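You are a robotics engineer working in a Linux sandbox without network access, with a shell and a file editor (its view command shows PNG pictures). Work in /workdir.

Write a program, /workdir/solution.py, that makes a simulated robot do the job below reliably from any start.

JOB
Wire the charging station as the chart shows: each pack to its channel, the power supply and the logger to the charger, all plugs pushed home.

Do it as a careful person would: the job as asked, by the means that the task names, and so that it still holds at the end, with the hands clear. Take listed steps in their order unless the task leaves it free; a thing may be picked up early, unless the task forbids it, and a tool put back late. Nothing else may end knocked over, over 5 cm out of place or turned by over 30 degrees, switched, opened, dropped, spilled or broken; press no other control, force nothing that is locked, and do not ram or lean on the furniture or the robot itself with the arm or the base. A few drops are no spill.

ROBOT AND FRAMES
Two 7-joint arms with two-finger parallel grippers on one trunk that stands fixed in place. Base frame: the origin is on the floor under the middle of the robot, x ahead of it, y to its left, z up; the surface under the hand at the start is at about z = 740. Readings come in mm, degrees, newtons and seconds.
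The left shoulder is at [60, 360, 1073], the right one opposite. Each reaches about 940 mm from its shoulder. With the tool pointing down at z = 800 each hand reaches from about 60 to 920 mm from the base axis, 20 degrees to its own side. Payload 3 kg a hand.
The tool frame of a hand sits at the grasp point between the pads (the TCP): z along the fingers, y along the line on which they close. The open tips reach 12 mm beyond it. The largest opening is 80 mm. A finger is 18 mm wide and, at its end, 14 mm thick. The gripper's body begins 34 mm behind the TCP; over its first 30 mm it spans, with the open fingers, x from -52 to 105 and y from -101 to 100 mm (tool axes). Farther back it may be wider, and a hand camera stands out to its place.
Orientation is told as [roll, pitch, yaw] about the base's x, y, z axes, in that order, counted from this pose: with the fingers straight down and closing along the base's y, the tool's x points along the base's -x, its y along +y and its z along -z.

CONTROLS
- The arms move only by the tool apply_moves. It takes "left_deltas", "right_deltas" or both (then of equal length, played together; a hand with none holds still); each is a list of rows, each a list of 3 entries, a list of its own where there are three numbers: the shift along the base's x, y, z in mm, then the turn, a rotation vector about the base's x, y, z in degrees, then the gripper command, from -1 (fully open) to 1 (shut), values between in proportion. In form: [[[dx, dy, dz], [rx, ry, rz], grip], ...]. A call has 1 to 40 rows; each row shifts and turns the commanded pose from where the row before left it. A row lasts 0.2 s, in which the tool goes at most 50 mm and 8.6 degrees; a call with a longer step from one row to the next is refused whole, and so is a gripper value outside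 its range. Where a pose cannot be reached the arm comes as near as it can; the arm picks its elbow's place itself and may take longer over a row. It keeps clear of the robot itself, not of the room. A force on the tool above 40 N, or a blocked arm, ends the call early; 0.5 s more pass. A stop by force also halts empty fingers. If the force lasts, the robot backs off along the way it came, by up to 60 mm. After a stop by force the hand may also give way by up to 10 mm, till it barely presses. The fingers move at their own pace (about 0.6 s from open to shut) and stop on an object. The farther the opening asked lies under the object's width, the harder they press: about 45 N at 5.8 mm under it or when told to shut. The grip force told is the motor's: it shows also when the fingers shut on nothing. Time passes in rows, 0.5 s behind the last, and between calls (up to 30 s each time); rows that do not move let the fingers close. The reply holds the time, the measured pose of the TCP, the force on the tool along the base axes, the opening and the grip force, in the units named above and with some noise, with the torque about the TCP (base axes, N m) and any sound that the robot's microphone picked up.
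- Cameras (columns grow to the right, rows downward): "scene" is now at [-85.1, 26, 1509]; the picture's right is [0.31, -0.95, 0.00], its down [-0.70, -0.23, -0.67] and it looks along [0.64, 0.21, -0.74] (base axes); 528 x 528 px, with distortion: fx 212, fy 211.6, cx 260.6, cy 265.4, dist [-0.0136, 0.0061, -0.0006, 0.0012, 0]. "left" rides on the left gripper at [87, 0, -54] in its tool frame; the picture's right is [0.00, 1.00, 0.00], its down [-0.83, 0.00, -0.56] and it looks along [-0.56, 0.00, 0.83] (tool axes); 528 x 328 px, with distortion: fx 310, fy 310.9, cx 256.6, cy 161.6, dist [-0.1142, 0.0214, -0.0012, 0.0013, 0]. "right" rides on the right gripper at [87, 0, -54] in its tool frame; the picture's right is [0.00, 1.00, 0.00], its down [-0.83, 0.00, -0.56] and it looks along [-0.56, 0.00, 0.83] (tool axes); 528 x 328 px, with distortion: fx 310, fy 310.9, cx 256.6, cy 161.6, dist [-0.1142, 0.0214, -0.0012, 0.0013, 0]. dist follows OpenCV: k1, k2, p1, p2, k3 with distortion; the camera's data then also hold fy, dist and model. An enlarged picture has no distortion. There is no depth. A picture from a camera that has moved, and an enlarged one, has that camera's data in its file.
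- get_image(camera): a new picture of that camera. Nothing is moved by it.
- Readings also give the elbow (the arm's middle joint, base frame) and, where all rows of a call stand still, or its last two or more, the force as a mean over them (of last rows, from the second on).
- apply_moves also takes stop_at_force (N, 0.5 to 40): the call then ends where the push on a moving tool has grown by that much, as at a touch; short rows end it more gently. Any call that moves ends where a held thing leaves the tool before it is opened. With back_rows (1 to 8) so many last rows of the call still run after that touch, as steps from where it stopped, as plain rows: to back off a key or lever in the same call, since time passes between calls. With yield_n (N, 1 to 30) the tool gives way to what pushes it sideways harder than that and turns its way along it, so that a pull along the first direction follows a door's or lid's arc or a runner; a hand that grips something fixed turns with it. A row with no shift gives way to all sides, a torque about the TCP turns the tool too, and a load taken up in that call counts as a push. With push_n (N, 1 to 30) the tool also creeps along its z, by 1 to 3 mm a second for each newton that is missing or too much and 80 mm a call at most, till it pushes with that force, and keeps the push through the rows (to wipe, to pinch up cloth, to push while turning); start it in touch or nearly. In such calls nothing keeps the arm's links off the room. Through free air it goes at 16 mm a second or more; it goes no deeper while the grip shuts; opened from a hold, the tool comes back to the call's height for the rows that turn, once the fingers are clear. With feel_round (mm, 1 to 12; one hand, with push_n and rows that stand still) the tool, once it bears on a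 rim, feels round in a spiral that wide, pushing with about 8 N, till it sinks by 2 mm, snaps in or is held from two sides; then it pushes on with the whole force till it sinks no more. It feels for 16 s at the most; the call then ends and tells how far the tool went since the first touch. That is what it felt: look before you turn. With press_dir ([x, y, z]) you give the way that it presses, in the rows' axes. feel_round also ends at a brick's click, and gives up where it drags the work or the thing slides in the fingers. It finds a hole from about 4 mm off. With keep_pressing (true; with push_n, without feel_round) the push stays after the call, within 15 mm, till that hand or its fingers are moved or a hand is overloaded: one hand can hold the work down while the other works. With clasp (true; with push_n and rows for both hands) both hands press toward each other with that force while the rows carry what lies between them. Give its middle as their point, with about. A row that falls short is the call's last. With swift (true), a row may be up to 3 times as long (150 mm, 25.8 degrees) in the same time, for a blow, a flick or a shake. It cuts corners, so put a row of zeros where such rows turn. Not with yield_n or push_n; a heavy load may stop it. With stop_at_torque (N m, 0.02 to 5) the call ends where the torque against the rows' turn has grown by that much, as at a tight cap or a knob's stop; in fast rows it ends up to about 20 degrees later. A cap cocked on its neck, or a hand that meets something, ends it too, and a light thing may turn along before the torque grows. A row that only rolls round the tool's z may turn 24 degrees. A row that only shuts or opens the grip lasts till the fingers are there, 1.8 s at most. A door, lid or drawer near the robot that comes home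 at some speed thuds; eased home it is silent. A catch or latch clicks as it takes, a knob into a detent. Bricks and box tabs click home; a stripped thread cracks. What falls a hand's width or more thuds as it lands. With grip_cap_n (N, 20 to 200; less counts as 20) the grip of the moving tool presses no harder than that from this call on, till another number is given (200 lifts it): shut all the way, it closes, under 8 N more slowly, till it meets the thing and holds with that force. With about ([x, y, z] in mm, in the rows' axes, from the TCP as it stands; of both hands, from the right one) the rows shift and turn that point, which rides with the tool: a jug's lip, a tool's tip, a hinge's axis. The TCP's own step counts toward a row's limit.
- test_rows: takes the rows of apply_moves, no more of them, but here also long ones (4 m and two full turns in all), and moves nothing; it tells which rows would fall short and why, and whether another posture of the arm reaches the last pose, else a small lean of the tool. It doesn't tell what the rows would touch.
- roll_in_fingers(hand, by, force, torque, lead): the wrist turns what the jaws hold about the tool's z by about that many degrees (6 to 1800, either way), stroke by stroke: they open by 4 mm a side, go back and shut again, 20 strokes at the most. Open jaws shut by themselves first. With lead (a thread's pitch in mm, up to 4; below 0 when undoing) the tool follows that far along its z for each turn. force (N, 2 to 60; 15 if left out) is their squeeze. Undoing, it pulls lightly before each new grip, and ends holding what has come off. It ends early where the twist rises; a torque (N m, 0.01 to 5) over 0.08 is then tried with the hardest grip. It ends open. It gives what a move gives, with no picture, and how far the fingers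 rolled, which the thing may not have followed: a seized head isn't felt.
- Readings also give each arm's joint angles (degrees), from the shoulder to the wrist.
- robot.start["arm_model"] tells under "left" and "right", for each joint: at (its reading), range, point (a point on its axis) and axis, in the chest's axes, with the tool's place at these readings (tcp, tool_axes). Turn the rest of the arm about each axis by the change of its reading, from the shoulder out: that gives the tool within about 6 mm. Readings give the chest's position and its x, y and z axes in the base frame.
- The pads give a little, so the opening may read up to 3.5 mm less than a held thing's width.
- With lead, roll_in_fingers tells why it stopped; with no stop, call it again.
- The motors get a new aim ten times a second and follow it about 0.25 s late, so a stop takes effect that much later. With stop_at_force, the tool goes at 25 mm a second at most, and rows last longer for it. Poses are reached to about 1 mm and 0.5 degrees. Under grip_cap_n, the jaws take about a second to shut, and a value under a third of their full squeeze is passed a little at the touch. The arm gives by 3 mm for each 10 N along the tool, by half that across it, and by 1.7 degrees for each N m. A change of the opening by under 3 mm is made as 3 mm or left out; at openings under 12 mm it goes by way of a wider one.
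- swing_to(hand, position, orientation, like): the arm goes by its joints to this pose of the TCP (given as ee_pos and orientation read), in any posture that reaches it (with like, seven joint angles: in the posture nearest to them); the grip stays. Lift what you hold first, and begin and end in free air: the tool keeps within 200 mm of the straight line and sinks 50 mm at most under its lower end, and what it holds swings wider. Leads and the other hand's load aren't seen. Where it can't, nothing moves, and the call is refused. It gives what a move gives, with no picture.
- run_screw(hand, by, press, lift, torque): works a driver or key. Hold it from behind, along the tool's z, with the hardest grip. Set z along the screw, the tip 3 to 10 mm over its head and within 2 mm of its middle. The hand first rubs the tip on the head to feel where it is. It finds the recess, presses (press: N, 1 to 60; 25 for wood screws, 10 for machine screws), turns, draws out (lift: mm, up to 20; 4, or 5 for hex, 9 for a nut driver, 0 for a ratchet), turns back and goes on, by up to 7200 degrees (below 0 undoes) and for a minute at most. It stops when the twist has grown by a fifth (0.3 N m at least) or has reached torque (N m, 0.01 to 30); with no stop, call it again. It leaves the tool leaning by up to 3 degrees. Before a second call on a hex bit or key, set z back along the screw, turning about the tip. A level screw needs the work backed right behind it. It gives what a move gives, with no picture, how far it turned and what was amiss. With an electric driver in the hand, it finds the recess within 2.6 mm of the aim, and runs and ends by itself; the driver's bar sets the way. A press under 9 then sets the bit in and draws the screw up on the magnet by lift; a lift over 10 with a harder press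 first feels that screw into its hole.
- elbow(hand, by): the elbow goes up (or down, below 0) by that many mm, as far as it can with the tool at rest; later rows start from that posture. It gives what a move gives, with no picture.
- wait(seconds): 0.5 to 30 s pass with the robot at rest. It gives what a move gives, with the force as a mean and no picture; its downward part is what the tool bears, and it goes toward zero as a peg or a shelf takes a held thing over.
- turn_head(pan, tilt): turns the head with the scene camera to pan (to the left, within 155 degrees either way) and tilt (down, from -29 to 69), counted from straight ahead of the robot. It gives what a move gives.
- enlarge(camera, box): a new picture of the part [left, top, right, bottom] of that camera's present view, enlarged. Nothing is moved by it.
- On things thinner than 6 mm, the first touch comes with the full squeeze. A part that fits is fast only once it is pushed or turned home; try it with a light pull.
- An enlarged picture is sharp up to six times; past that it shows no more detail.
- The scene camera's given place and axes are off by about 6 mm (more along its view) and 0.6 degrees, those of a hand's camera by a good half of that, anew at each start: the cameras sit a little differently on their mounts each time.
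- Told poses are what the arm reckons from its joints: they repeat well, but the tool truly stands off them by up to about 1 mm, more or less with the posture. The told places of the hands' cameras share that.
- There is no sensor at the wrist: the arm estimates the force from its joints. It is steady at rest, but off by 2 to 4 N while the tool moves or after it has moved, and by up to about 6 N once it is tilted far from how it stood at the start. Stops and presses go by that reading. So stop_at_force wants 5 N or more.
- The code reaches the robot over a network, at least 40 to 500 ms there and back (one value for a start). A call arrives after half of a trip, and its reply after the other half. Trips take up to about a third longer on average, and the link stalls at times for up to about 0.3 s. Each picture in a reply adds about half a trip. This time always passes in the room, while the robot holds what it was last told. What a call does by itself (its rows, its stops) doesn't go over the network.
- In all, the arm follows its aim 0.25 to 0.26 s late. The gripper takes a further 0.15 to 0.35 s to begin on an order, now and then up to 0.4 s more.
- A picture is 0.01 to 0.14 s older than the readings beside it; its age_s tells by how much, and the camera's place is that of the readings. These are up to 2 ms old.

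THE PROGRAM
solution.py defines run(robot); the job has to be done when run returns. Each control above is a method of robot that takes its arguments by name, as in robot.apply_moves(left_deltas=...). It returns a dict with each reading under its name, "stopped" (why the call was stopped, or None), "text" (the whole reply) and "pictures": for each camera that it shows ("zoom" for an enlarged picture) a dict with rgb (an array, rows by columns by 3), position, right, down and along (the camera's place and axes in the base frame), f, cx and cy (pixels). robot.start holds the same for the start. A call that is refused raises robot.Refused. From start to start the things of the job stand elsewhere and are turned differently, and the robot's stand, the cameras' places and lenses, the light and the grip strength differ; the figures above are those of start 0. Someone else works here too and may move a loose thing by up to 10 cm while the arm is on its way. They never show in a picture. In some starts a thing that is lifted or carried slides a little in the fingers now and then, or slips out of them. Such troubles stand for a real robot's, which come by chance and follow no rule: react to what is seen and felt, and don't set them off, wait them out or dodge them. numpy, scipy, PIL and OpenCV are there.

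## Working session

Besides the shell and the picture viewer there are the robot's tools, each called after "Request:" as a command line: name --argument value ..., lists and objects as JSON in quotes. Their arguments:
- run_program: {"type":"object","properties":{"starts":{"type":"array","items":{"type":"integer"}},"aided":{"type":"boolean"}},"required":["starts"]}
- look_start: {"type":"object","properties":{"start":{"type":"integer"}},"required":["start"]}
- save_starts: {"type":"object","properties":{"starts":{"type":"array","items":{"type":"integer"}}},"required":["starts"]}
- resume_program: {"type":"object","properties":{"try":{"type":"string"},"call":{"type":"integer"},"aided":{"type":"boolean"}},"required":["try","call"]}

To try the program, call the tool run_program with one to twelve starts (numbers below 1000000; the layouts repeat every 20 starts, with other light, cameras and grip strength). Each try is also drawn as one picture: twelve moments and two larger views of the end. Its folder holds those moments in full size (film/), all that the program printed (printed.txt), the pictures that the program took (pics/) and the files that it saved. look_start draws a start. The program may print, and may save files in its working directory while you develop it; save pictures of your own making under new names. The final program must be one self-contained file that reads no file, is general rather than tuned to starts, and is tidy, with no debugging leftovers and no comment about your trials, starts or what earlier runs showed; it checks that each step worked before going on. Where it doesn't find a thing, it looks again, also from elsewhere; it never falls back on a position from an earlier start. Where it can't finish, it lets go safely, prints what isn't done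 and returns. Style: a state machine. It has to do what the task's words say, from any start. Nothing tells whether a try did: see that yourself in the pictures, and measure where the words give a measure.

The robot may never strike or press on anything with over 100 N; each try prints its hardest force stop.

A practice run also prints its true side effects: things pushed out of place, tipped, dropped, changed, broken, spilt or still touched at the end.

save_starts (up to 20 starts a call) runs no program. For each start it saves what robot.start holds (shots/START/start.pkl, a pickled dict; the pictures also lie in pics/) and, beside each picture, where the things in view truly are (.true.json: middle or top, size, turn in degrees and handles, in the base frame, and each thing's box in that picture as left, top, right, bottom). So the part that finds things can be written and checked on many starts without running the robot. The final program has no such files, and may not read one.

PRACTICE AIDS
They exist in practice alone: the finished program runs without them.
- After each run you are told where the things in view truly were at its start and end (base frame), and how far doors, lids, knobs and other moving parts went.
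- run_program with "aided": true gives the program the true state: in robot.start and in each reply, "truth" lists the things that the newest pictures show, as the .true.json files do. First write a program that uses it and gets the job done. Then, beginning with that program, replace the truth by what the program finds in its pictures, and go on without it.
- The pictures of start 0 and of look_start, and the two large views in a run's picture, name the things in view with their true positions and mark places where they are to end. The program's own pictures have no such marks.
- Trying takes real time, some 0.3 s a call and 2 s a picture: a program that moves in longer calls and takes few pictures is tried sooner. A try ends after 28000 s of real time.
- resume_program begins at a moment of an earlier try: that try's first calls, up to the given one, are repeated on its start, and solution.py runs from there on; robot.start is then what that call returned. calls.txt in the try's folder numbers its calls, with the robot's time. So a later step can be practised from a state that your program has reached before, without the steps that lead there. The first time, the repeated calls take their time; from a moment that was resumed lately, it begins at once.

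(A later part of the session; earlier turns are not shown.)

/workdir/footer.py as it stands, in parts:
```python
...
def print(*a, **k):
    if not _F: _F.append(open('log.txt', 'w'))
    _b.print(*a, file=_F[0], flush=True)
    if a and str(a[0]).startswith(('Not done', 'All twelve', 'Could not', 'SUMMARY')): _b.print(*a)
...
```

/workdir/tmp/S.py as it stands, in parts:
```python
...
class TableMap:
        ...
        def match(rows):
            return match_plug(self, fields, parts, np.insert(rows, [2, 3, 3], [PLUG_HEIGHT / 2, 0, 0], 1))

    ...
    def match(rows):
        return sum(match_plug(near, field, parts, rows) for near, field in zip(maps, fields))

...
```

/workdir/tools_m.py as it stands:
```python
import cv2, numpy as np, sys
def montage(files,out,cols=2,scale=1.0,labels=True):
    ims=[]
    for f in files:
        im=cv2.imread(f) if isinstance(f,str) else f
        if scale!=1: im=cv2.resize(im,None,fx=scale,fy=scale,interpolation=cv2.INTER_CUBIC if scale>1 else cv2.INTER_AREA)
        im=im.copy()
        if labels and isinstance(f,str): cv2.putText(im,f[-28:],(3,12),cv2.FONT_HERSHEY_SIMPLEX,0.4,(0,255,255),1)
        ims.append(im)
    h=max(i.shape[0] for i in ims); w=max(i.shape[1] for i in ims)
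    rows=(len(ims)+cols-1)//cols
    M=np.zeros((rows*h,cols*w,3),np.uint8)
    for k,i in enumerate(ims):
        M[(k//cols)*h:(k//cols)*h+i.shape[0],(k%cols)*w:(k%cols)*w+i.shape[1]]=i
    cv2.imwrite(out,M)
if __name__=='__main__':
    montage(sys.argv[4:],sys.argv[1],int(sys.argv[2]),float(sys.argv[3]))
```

View /workdir/tmp/m.png

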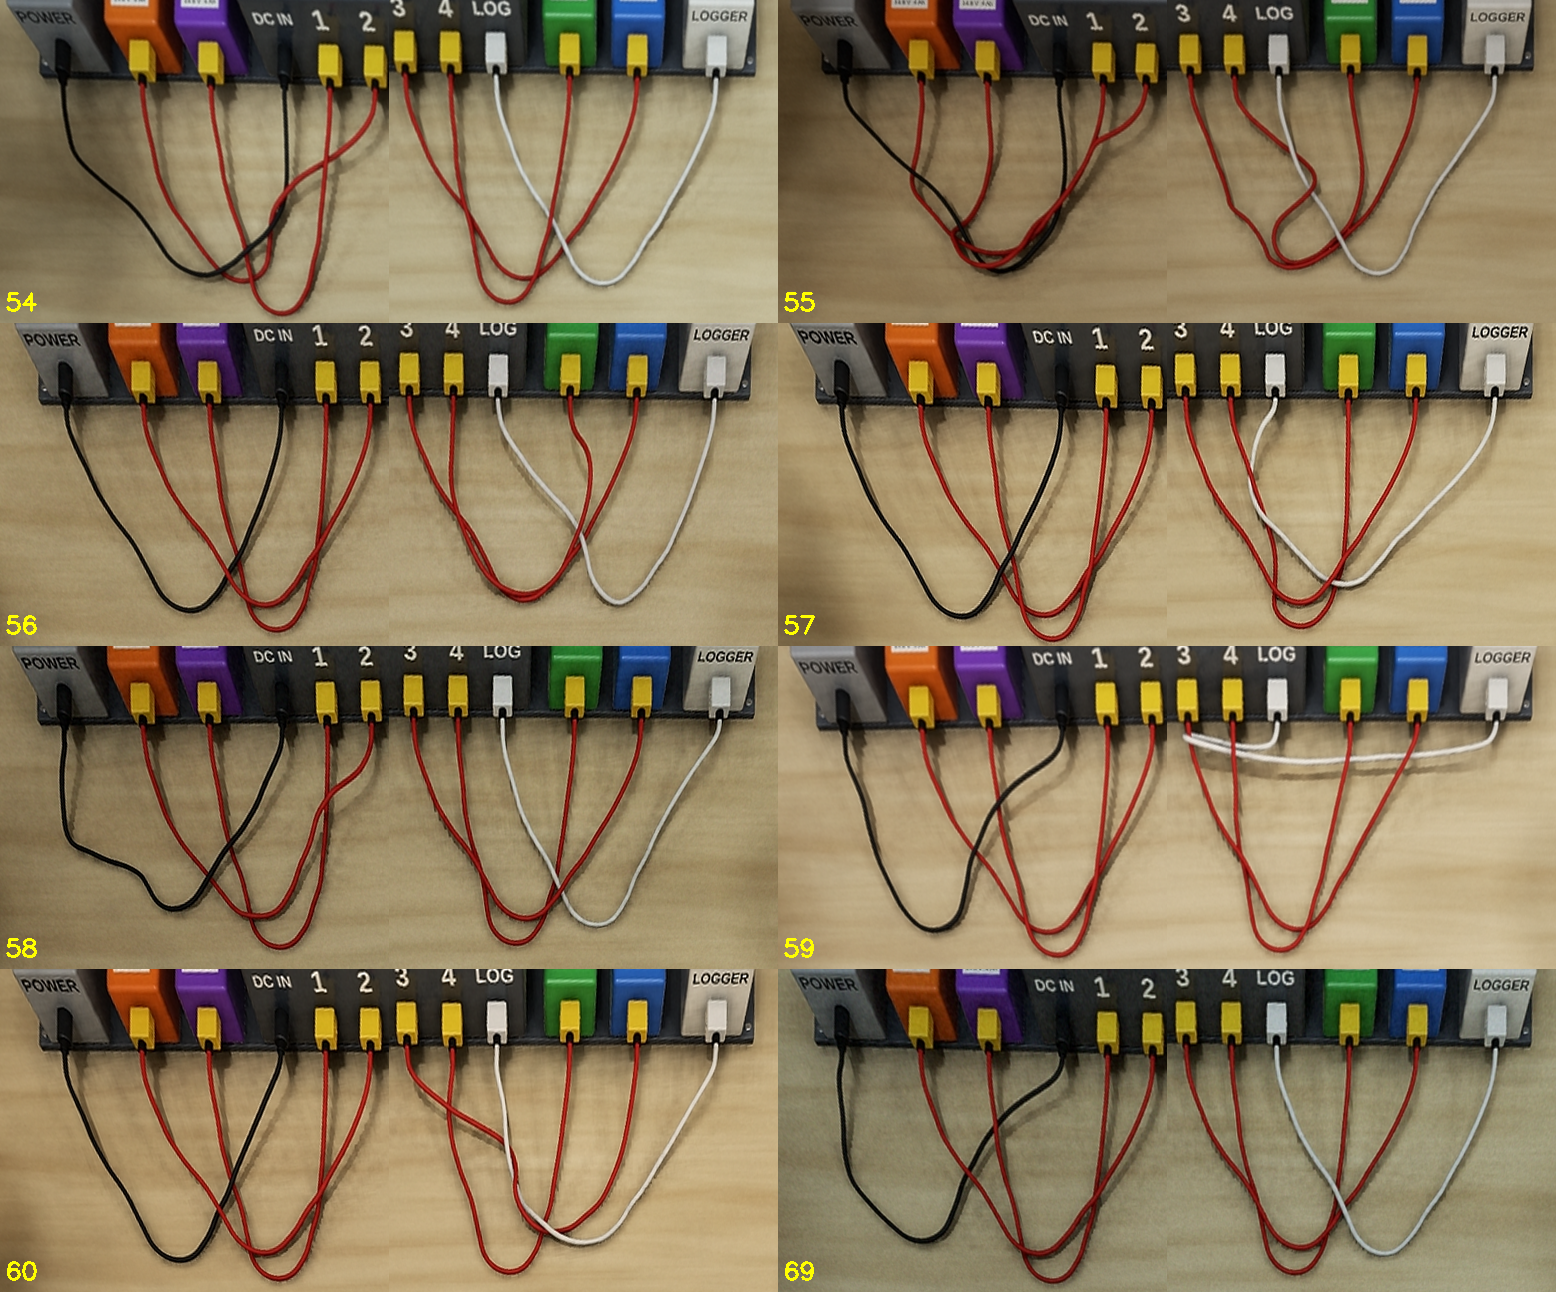

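```bash
cd /workdir; cat > lg.py <<'E'
import sys,re,glob
d=glob.glob('runs/'+sys.argv[1].replace('_','_start'))[0]; a,b=int(sys.argv[2]),int(sys.argv[3]); n=0
for l in open(d+'/log.txt'):
    m=re.match(r'\s+c(\d+) t',l) or re.match(r'[A-Z_]+ @c(\d+)',l)
    if m: n=int(m[1])
    if a<=n<=b:
        l=l.rstrip()
        l=re.sub(r"stopped in row (\d+) \((left|right) hand\): the force on the tool changed[^\[]*",r'TOUCH@\1 ',l,1)
        l=re.sub(r"stopped in row (\d+) \((left|right) hand\): the force on the tool passed[^\[]*",r'LIMIT@\1 ',l,1)
        l=re.sub(r"""(, )?["']stop(ped in row|s so far).*""",']',l)
        print(l.replace("'stop_at_force'",'f').replace('[]','')[:200])
E
python3 lg.py 016_55 79 85; python3 lg.py 016_54 219 226; echo; python3 lg.py 016_60 144 175; echo;  python3 lg.py 016_60 72 92
```

```text
INSERT @c79
   c80 t121.5 r n5 [ -28.2 -225.1   40.4] y-0 p-15.6 w 16.2 F [-0.4, 2.5, 0.8]
   c81 t124.8 r n21 [ -19.1 -225.1   40.2] y0 p-15.5 w 16.2 F [6.3, 3.1, -1.3] {f: 24} TOUCH@13 
   c82 t129.0 r n18 [ -15.6 -224.8   40.5] y0 p-14.9 w 16.2 F [-25.5, -4.7, 6.8] {f: 34}  ['heard: snap']
    push yellow 10 right OK dev [-0.4  0.6 -0.1]
RELEASE @c82
   c83 t130.8 r n2 [ -14.8 -224.5   40.5] y0 p-14.9 w 25.2 F [-0.6, 1.4, 0.5]
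   c84 t131.8 r n3 [ -12.6 -225.2   53.6] y0 p-15.4 w 25.2 F [-0.8, 1.5, 0.8]  LIMIT@2 
RELEASE: the right hand did not get there
RECOVER @c84
   c85 t133.8 r n7 [ -12.3 -224.8  144.2] y0 p-15.5 w 25.2 F [0.1, 2.2, 0.0]   
INSERT @c219
   c220 t383.3 l n5 [ -29.1 -165.2   40.4] y0 p-15.6 w 16.3 F [1.4, -0.7, 1.6]
   c221 t386.4 l n21 [ -19.5 -164.4   40.9] y-0 p-15.5 w 16.1 F [5.7, -0.8, -0.5] {f: 24} TOUCH@13 
   c222 t390.5 l n18 [ -15.9 -164.5   41.1] y-0 p-14.8 w 16.1 F [-25.5, 4.7, 8.0] {f: 34}  ['heard: snap']
    push yellow 9 left OK dev [-0.1  0.8  0.3]
RELEASE @c222
   c223 t392.3 l n2 [ -15.2 -164.5   40.8] y-0 p-14.8 w 25.1 F [1.5, -0.4, 0.8]
   c224 t393.5 l n3 [ -10.7 -165.5   76.5] y-0 p-15.6 w 25.1 F [1.7, -0.7, 0.9]
RELEASE: the left hand did not get there
RECOVER @c224
   c225 t395.0 l n5 [ -10.3 -164.7  144.9] y-0 p-15.7 w 25.1 F [0.0, -1.1, -0.4]
   c226 t398.7 l n15 [-187.8  344.4  290.2] y-0 p-0.3 w 25.1 F [0.6, -1.5, 1.4]
SURVEY @c226

CHOOSE @c144
    rank 1b>10:38.8 5b>3:38.8 3b>5:46.2 3a>1:51.4 4b>11:61.4 4a>8:62.5
    0a:S4 0b:S2 1a:S6 1b:(-26,-257,-36) 2a:S7 2b:S9 3a:(-62,351,19) 3b:(-47,305,14) 4a:(-69,-47,0) 4b:(-60,-97,5) 5a:S0 5b:(-20,89,-24)
    -> 1b yellow PLUG_IN goal 10 right cost 2.2 [ -32.3 -252.6   17.4] yaw -28 tilt 21 open 32
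CALIBRATE @c144
   c145 t268.5 r n11 [-200.8 -230.    74.8] y-0 p-0.0 w 80.1 F [-0.1, 0.6, -0.8]   
   c146 t269.4 r n2 [-200.3 -230.    75. ] y-0 p-0.0 w 80.1 F [-0.4, 0.7, -0.5]   
   c148 t271.1 r n2 [-199.1 -230.    75.1] y0 p0.1 w 30.4 F [-0.3, 0.9, -0.2]   
   c149 t272.0 r n2 [-199.1 -230.    75.1] y0 p0.1 w 30.4 F [-0.3, 0.8, -0.4]   
   c151 t273.6 r n5 [ -70.4 -194.8   99.8] y-0 p-15.1 w 79.8 F [-1.0, -1.3, 0.1]   
   c153 t274.9 r n3 [ -42.4 -250.7   82. ] y-0 p-15.0 w 79.8 F [-1.0, -0.3, -0.9]   
   c155 t276.5 r n5 [-42.5 -89.2  81.8] y0 p-14.8 w 79.8 F [-1.7, -1.0, -0.2]   
    fit_station from [749.8 176.9 740. ] to [750.2 177.4 740.1] 0.07 mount [-0.2 -4.7  0.8] [-7.2  4.5  1.6] pads 4 sightings [8, 10, 11, 10, 11, 5]
   frame [749.1 169.4 740.4] -0.3545230339248821 mount None
CALIBRATE: the sockets were not found
RECOVER @c156
   c157 t278.4 r n5 [-41.3 -82.  145.7] y0 p-14.8 w 79.8 F [-0.8, -1.1, 1.0]   
   c158 t282.1 r n16 [-305.4 -591.4  289.3] y0 p-0.2 w 79.8 F [-0.9, -0.7, -0.3]   
SURVEY @c158
CHOOSE @c160
    rank 1b>10:38.6 5b>3:38.6 3b>5:46.0 3a>1:51.2 4b>11:61.1 4a>8:62.2
    0a:S4 0b:S2 1a:S6 1b:(-26,-257,-36) 2a:S7 2b:S9 3a:(-62,351,18) 3b:(-47,305,14) 4a:(-69,-47,0) 4b:(-60,-97,5) 5a:S0 5b:(-21,90,-24)
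    -> 1b yellow PLUG_IN goal 10 right cost 4.4 [ -33.8 -254.6   15.4] yaw -12 tilt 21 open 44
CALIBRATE @c160
   c161 t287.7 r n11 [-199.8 -229.8   75. ] y0 p0.2 w 79.8 F [-1.7, -0.8, -0.4]   
   c162 t288.7 r n2 [-199.6 -229.9   75.2] y0 p0.1 w 79.8 F [-2.0, -1.0, -0.4]   
   c164 t290.3 r n2 [-200.6 -230.2   75.4] y0 p0.1 w 30.1 F [-1.5, -0.9, -0.5]   
   c165 t291.2 r n2 [-200.6 -230.2   75.3] y0 p0.1 w 30.1 F [-1.6, -0.9, -0.7]   
   c167 t292.9 r n5 [ -70.1 -194.9   99.6] y-0 p-15.0 w 80.1 F [-1.9, -0.7, -0.5]   
   c169 t294.1 r n3 [ -41.6 -250.    82.8] y-0 p-15.0 w 80.1 F [-0.7, -0.7, -0.6]   
   c171 t295.8 r n5 [-42.5 -89.9  81.5] y-0 p-15.1 w 80.1 F [-0.2, -1.9, 0.5]   
    fit_station from [750.6 176.9 740. ] to [750.  176.6 739.3] -0.12 mount [ 0.  -4.3  1. ] [-2.6  2.5  2.4] pads 4 sightings [8, 10, 11, 10, 11, 8]
   frame [749.1 169.4 740.4] -0.3545230339248821 mount None
CALIBRATE: the sockets were not found
RECOVER @c172
   c173 t297.6 r n5 [-39.9 -82.9 144.9] y-0 p-15.1 w 80.1 F [-0.9, 0.2, 0.6]   
   c174 t301.1 r n15 [-306.  -590.6  289.8] y1 p-0.0 w 80.1 F [-0.2, -0.5, 0.4]   
SURVEY @c174

CHOOSE @c72
    rank 5b>3:55.4 2a>7:57.8 2b>9:58.3 4a>8:62.9 1a>6:63.8 3b>5:64.4
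    0a:S4 0b:S2 1a:(-28,-209,2) 1b:(-27,-257,2) 2a:(-94,-140,-9) 2b:(-103,-188,-8) 3a:(-62,351,19) 3b:(-47,306,19) 4a:(-74,-49,17) 4b:(-57,-95,19) 5a:S0 5b:(-56,17,-50)
    -> 5b black PLUG_IN goal 3 left cost 4.5 [-61.2  22.8  15.4] yaw -26 tilt 21 open 33   ENTRY [0. 0. 0.]
APPROACH @c72
   c73 t114.2 l n12 [-61.   23.   85.7] y16 p-8.0 w 32.9 F [0.2, 1.0, -0.9]
   c75 t116.4 l n8 [-61.1  23.5  76.4] y-26 p-20.9 w 32.9 F [0.5, 0.1, -0.1]
    near black [-60.   17.6  10. ] -50 shift [-4.  1.] 0 q 1 RAISED pitch 2 z 10
TAKE @c76
   c77 t118.1 l n2 [-61.2  23.1  76.5] y-26 p-20.9 w 0.0 F [0.7, -0.1, -0.4]
   c78 t121.3 l n13 [-64.7  22.9  32.3] y-26 p-19.2 w 0.0 F [1.3, -0.7, -1.5] {f: 8}
   c79 t122.7 l n2 [-64.7  22.9  32.3] y-26 p-19.2 w 32.9 F [1.2, -0.5, -1.4]
   c80 t124.2 l n5 [-64.6  24.3  20.3] y-26 p-19.2 w 32.9 F [1.2, -0.3, -0.8] {f: 8}
   c81 t125.6 l n2 [-64.7  24.3  21.3] y-26 p-19.2 w 9.8 F [0.0, 0.1, 1.9]
GAUGE @c81
   c82 t127.7 l n8 [-65.2  24.2 144.2] y-26 p-19.2 w 9.8 F [1.8, -1.4, -1.0]
   c83 t130.3 l n10 [-140.2   99.7   62.4] y-0 p-0.0 w 9.8 F [0.0, 0.7, -0.3]
    gauge black exp [  3.9   0.  -12.2] 21.0 got [  3.2   0.2 -13.7] 20.1 q 22.7
INSERT @c84
   c85 t133.4 l n11 [-32.1 100.4  42.5] y0 p-19.7 w 9.8 F [-4.1, -0.6, 0.3]
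   c86 t134.7 l n24 [-24.6  99.3  42.6] y0 p-20.0 w 0.0 F [0.2, 0.0, -1.0] {f: 24} stopped in row 5 (left hand): the held thing left the tool; the commanded pose is now the  
   c87 t147.1 l n10 [-12.7  95.2  47.5] y0 p-20.2 w 0.0 F [-0.7, 1.8, -2.2] {'push_n': 28, 'feel_round': 4} LIMIT@10 ['the left tool went since the first touch: [-0.1, -3.8, 4.6]']
   c88 t150.2 l n18 [-12.6  94.4  48.2] y0 p-19.7 w 0.0 F [-1.7, 1.8, -0.1] {f: 34} TOUCH@12 
    push black 3 left FAILED dev [ 3.1 -5.4  4.4]
   c89 t151.9 l n6 [-30.1  93.3  48.7] y-0 p-20.3 w 0.0 F [2.0, 1.2, -1.1]   
GAUGE @c89
   c90 t154.1 l n8 [-140.   100.6   62.3] y0 p-0.3 w 0.0 F [-0.7, -0.5, -0.4]   
GAUGE: the black plug slipped out
RECOVER @c90
   c91 t155.4 l n2 [-139.9  100.5   62.3] y0 p-0.3 w 24.1 F [-0.6, -0.4, -0.4]   
   c92 t157.2 l n6 [-139.7  100.8  144.3] y0 p-0.3 w 24.1 F [0.2, -0.4, -1.0]   /workdir/lg.py:8: DeprecationWarning: 'count' is passed as positional argument
  l=re.sub(r"stopped in row (\d+) \((left|right) hand\): the force on the tool changed[^\[]*",r'TOUCH@\1 ',l,1)
/workdir/lg.py:9: DeprecationWarning: 'count' is passed as positional argument
  l=re.sub(r"stopped in row (\d+) \((left|right) hand\): the force on the tool passed[^\[]*",r'LIMIT@\1 ',l,1)
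/workdir/lg.py:8: DeprecationWarning: 'count' is passed as positional argument
  l=re.sub(r"stopped in row (\d+) \((left|right) hand\): the force on the tool changed[^\[]*",r'TOUCH@\1 ',l,1)
/workdir/lg.py:9: DeprecationWarning: 'count' is passed as positional argument
  l=re.sub(r"stopped in row (\d+) \((left|right) hand\): the force on the tool passed[^\[]*",r'LIMIT@\1 ',l,1)
/workdir/lg.py:8: DeprecationWarning: 'count' is passed as positional argument
  l=re.sub(r"stopped in row (\d+) \((left|right) hand\): the force on the tool changed[^\[]*",r'TOUCH@\1 ',l,1)
/workdir/lg.py:9: DeprecationWarning: 'count' is passed as positional argument
  l=re.sub(r"stopped in row (\d+) \((left|right) hand\): the force on the tool passed[^\[]*",r'LIMIT@\1 ',l,1)
/workdir/lg.py:8: DeprecationWarning: 'count' is passed as positional argument
  l=re.sub(r"stopped in row (\d+) \((left|right) hand\): the force on the tool changed[^\[]*",r'TOUCH@\1 ',l,1)
/workdir/lg.py:9: DeprecationWarning: 'count' is passed as positional argument
  l=re.sub(r"stopped in row (\d+) \((left|right) hand\): the force on the tool passed[^\[]*",r'LIMIT@\1 ',l,1)
```

```bash
cd /workdir; sed -i 's/,l,1)/,l,count=1)/' lg.py; python3 lg.py 016_55 279 293 | grep -v "0a:"; python3 lg.py 016_56 262 273| grep -v "0a:"; python3 lg.py 016_58 252 267| grep -v "0a:"; python3 lg.py 016_60 315 326| grep -v "0a:";  python3 - <<'E'
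from tools_m import montage
montage(['runs/016_start55/d279_survey.jpg','runs/016_start56/d262_survey.jpg','runs/016_start58/d252_survey.jpg','runs/016_start60/d315_survey.jpg'],'tmp/m.png',2,0.9,False)
E
```

```text
CHOOSE @c279
    rank 2b>6:30.9 5a>0:33.3 5b>3:35.5
    -> 5b black PLUG_IN goal 3 left cost 6.7 [-117.4   52.1   14.9] yaw -28 tilt 15 open 32  SLIDE ENTRY [-12.2 -23.    0. ]
APPROACH @c279
   c280 t535.4 l n9 [-117.7   52.1   85.7] y14 p-7.9 w 32.3 F [0.5, 2.2, -0.5]   
   c282 t537.8 l n8 [-117.2   52.6   76.6] y-28 p-15.1 w 32.3 F [0.4, 2.0, -1.7]   
    near black [-108.6   53.7    6. ] -16 shift [0.5 2. ] 4 q 1
TAKE @c283
   c284 t540.3 l n2 [-117.1   52.5   76.7] y-28 p-15.0 w 0.0 F [0.2, 2.0, -1.7]   
   c285 t545.4 l n22 [-117.4   53.8   27.1] y-25 p-14.8 w 0.0 F [-0.1, 2.6, -1.2] {f: 8}  
   c286 t546.8 l n2 [-117.5   53.8   27.1] y-25 p-14.8 w 32.0 F [-0.4, 2.6, -1.1]   
   c287 t548.4 l n5 [-116.8   53.6   15.3] y-25 p-14.8 w 32.0 F [0.2, 2.6, -2.2] {f: 8}  
   c288 t549.8 l n2 [-116.7   53.4   15.5] y-25 p-15.3 w 10.9 F [-0.3, 2.3, -2.2]   
   c289 t551.0 l n3 [-116.9   53.5   18.1] y-25 p-15.3 w 10.9 F [-0.9, 1.8, -1.9]   
   c290 t556.0 l n22 [-146.3   63.8   19.3] y-25 p-15.3 w 10.9 F [0.4, 2.9, -1.4] {f: 6}  
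GAUGE @c290
   c291 t558.2 l n8 [-147.3   64.2  145.6] y-25 p-15.3 w 10.9 F [0.3, 3.5, -1.2]   ['heard: pop']
   c292 t560.5 l n8 [-139.6   99.9   61.8] y0 p0.1 w 10.9 F [0.0, 3.0, -1.4]   
    gauge black exp [  5.3   0.  -11. ] 15.0 got [  5.9  -0.5 -11.4] 12.2 q 19.5
INSERT @c293
CHOOSE @c262
    rank 3a>10:3.9
    -> 3a yellow PLUG_IN goal 10 right cost 6.8 [-143.9 -226.3   18.2] yaw -55 tilt 15 open 23  SLIDE
APPROACH @c262
   c263 t510.0 r n11 [-145.2 -225.6   86.7] y-13 p-8.0 w 23.0 F [0.5, 5.4, 0.3]
   c265 t512.4 r n8 [-142.6 -225.7   75.4] y-55 p-15.1 w 23.0 F [0.3, 2.1, 0.2]
    near yellow [-139.1 -232.1    6. ] -55 shift [0.2 0.8] 0 q 1
TAKE @c266
   c267 t516.5 r n14 [-143.6 -225.8   18.4] y-55 p-15.1 w 23.0 F [-1.9, 3.8, 2.5] {f: 8}
   c268 t517.9 r n2 [-143.6 -225.9   18.7] y-55 p-14.6 w 16.0 F [-1.8, 3.4, 0.4]
   c269 t519.1 r n3 [-143.7 -226.    22.1] y-55 p-14.6 w 16.0 F [-0.5, 3.2, -0.7]
   c270 t524.3 r n23 [-162.8 -198.5   22.1] y-55 p-14.6 w 16.0 F [0.2, 2.5, 0.3] {f: 6}
GAUGE @c270
   c271 t526.5 r n8 [-162.5 -198.   145.7] y-55 p-14.9 w 16.0 F [0.2, 3.3, -0.6]   ['heard: pop']
   c272 t529.3 r n11 [ -55.8 -226.6   61.3] y-0 p-14.9 w 16.0 F [-1.0, 1.7, -1.2]
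    gauge yellow exp [  4.5   0.  -14. ] 15.0 got [  5.    0.1 -13.5] 13.6 q 75.1
INSERT @c273
CHOOSE @c252
    rank 5b>3:9.9
    -> 5b black PLUG_IN goal 3 left cost 9.8 [-101.7   68.8   14.9] yaw -61 tilt 15 open 30  SLIDE ENTRY [ 5.9 30.7  0. ]
APPROACH @c252
   c253 t509.9 l n11 [-100.5   69.2   85.4] y-19 p-7.8 w 30.4 F [-1.4, 1.1, 0.4]   
   c255 t513.5 l n8 [-102.8   68.5   75. ] y-61 p-15.2 w 30.4 F [-0.9, 1.5, 0.9]   
    near black [-102.    57.1   10.5] -68 shift [-2.1 -3.9] 9 q 1 RAISED pitch 8 z 10
TAKE @c256
   c257 t515.8 l n2 [-102.7   68.5   75.2] y-61 p-15.2 w 0.0 F [-0.7, 1.7, 0.9]   
   c258 t520.9 l n22 [-103.9   62.5   33.3] y-52 p-7.3 w 0.0 F [-0.2, 1.3, 0.8] {f: 8}  
   c259 t522.5 l n2 [-104.    62.5   33.3] y-52 p-7.3 w 30.0 F [-0.4, 1.4, 0.8]   
   c260 t524.2 l n5 [-104.2   63.8   20.9] y-52 p-7.1 w 30.0 F [-0.1, 0.7, 0.7] {f: 8}  
   c261 t525.8 l n2 [-104.2   64.4   23.5] y-52 p-7.2 w 2.0 F [-2.5, 2.9, 5.9]   
   c262 t527.2 l n3 [-104.4   63.5   23.6] y-52 p-7.1 w 2.0 F [-2.5, 1.1, 0.1]   
   c263 t531.7 l n25 [-107.9   82.7   28.4] y-52 p-7.3 w 2.0 F [0.5, 0.6, 0.2] {f: 6} TOUCH@19 
   c264 t533.5 l n5 [-105.7   66.1   26.9] y-52 p-7.3 w 2.0 F [-0.8, 1.5, 0.1]   
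LAY_DOWN @c264
   c265 t535.9 l n8 [-105.4   65.3  145.1] y-52 p-7.3 w 2.0 F [-1.2, 0.9, -0.9]   ['heard: pop']
   c266 t538.8 l n11 [-87.3  99.6  62.4] y-0 p-15.2 w 1.6 F [-0.1, 1.8, 0.4]   
   c267 t541.8 l n11 [-88.2  99.7  17.2] y-0 p-15.1 w 1.6 F [-1.9, 1.6, 4.3] {f: 8}  
CHOOSE @c315
    rank 4a>8:15.5
    -> 4a white PULL goal 8 left cost 15.6 [-126.4 -117.4   12.4] yaw 46 tilt -0 open 13 [-161.   -97.4   12.4]
APPROACH @c315
   c316 t580.1 l n15 [-127.4 -116.1   76.9] y46 p-0.0 w 12.9 F [0.0, -0.5, -0.9]   
PINCH @c317
   c318 t583.8 l n15 [-130.6 -112.4   17.7] y46 p-0.0 w 12.9 F [-0.2, -0.7, -0.2] {f: 8}  
   c319 t586.4 l n12 [-131.5 -112.7   12.4] y46 p-0.0 w 12.9 F [0.4, 0.9, 0.5] {f: 6} TOUCH@10 
   c320 t587.8 l n2 [-131.5 -112.8   12.4] y46 p-0.0 w 2.1 F [0.3, 1.2, 0.3]   
PULL @c320
   c321 t588.9 l n3 [-131.5 -112.5   15.5] y46 p-0.0 w 2.1 F [0.4, -1.5, -0.8]   
   c322 t594.8 l n26 [-161.2  -97.9   20.8] y31 p0.3 w 2.1 F [-0.4, -0.1, 0.5] {f: 6}  
   c323 t596.0 l n2 [-161.1  -97.8   20.2] y31 p0.3 w 12.9 F [-0.2, -0.8, -0.3]   
SURVEY @c323
   c324 t598.1 l n8 [-161.5  -98.2  144.5] y31 p0.2 w 13.3 F [-0.1, -1.2, -0.3]   ['heard: pop']
   c325 t602.3 l n14 [-290.1  393.9  290.6] y0 p-0.4 w 12.9 F [0.5, -0.8, -1.1]   ['heard: pop']
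```

View /workdir/tmp/m.png

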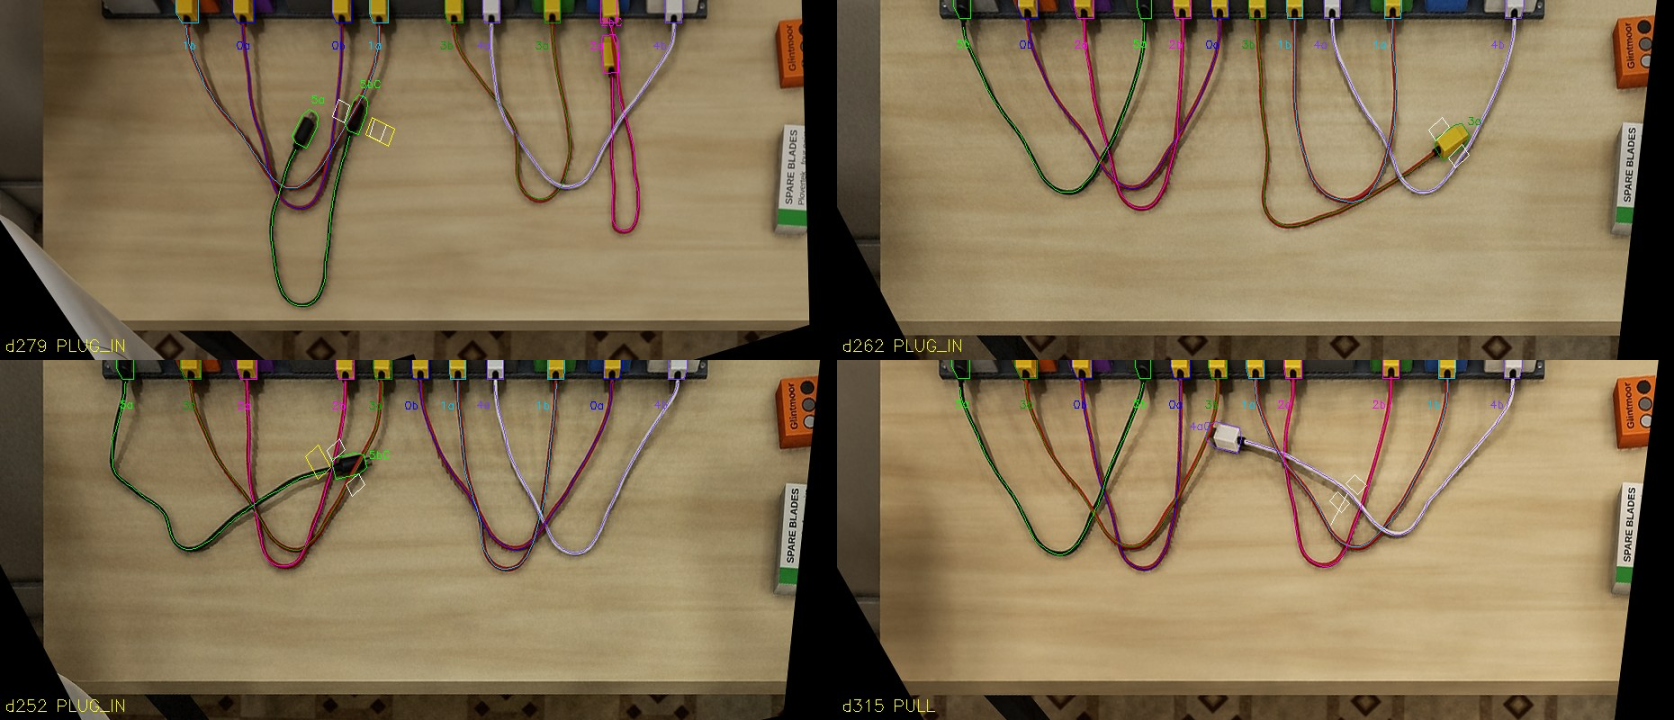

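```bash
cd /workdir; python3 show.py 016_55 | head -14;  python3 show.py 016_55 8 87 158 171 183 209
```

```text
c8 3b y PLUG_IN>7 l 0.0 |ok
c40 3a y PLUG_IN>9 r 0.0 |feel |ok
c71 2a y PLUG_IN>10 r 0.0 |ok |RELEASE: the right hand did not get there
c88 4b w PLUG_IN>11 r 2.8 SLIDE ENTRY |ok
c110 4a w PLUG_IN>8 l 2.8 |ok
c126 1b y PLUG_IN>1 l 0.0 |ok
c142 1a y PLUG_IN>5 l 2.6 |ok
c158 2b y PULL>6 r 13.9
c171 5a b PULL>0 l 8.3
c183 (unseen 5b) 2b y PULL>6 r 17.0
c195 (unseen 5b) 2b y PULL>6 l 15.1
c209 (unseen 5b) 5a b SHIFT>0 l 10.8 ENTRY |TAKE: something is in the way of the black plug
c222 (unseen 5b) 5a b PLUG_IN>0 l 5.3 ENTRY |TAKE: something is in the way of the black plug
c235 (unseen 5b) 0b y PLUG_IN>4 l 0.0 |ok[ WARN:0@0.011] global loadsave.cpp:275 findDecoder imread_('runs/016_start55/d087_survey.jpg'): can't open/read file: check file path/integrity
Traceback (most recent call last):
  File "/workdir/show.py", line 29, in <module>
    montage(fs,'tmp/m.png',2,0.9 if len(fs)>2 else 1.0,False)
    ~~~~~~~^^^^^^^^^^^^^^^^^^^^^^^^^^^^^^^^^^^^^^^^^^^^^^^^^^
  File "/workdir/tools_m.py", line 6, in montage
    if scale!=1: im=cv2.resize(im,None,fx=scale,fy=scale,interpolation=cv2.INTER_CUBIC if scale>1 else cv2.INTER_AREA)
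                    ~~~~~~~~~~^^^^^^^^^^^^^^^^^^^^^^^^^^^^^^^^^^^^^^^^^^^^^^^^^^^^^^^^^^^^^^^^^^^^^^^^^^^^^^^^^^^^^^^^
cv2.error: OpenCV(4.12.0) /io/opencv/modules/imgproc/src/resize.cpp:4208: error: (-215:Assertion failed) !ssize.empty() in function 'resize'
```

View /workdir/tmp/m.png

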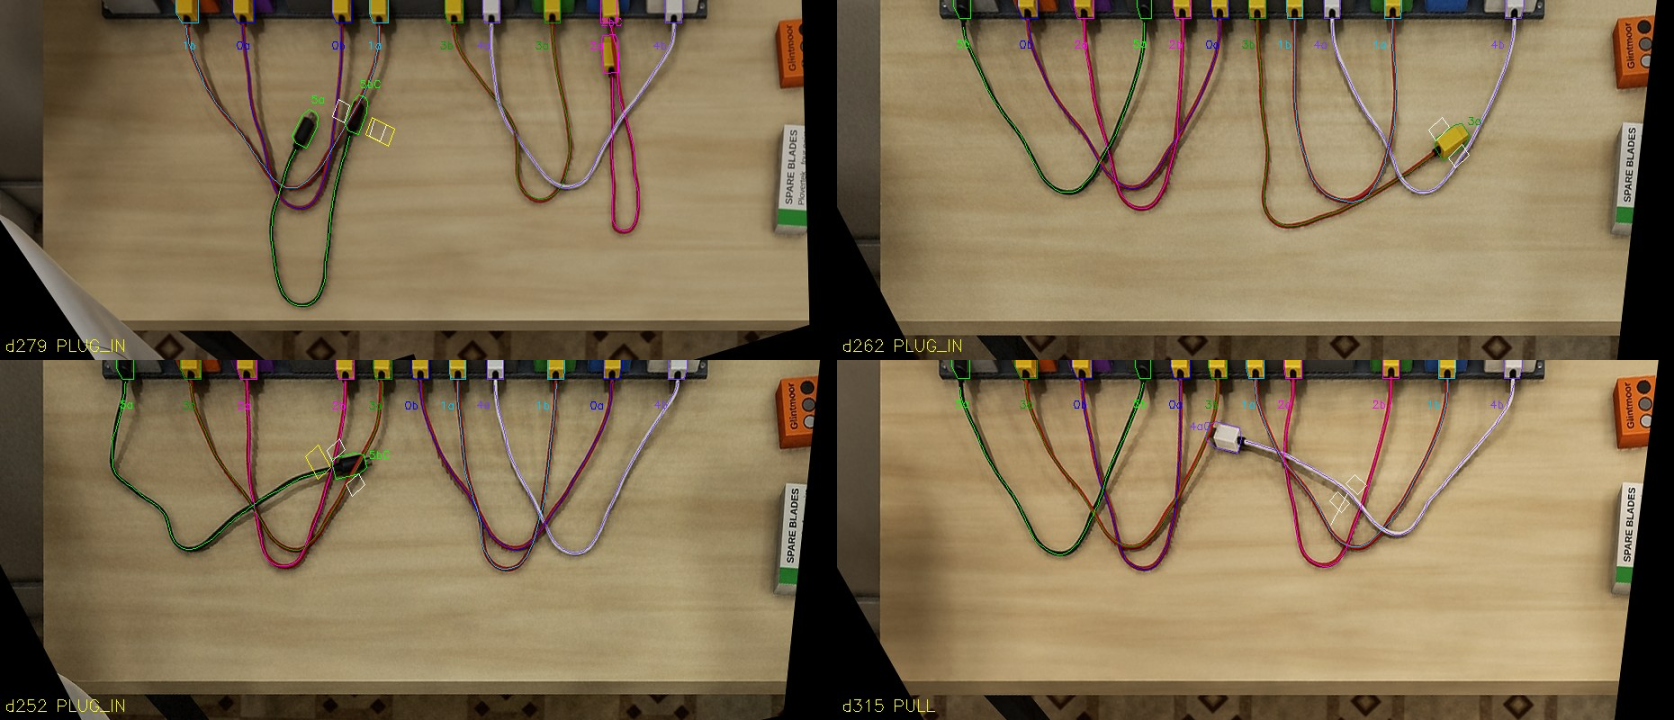

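```bash
cd /workdir; python3 show.py 016_55 8 88 158 171 183 209 394 451
```

```text
(no output)
```

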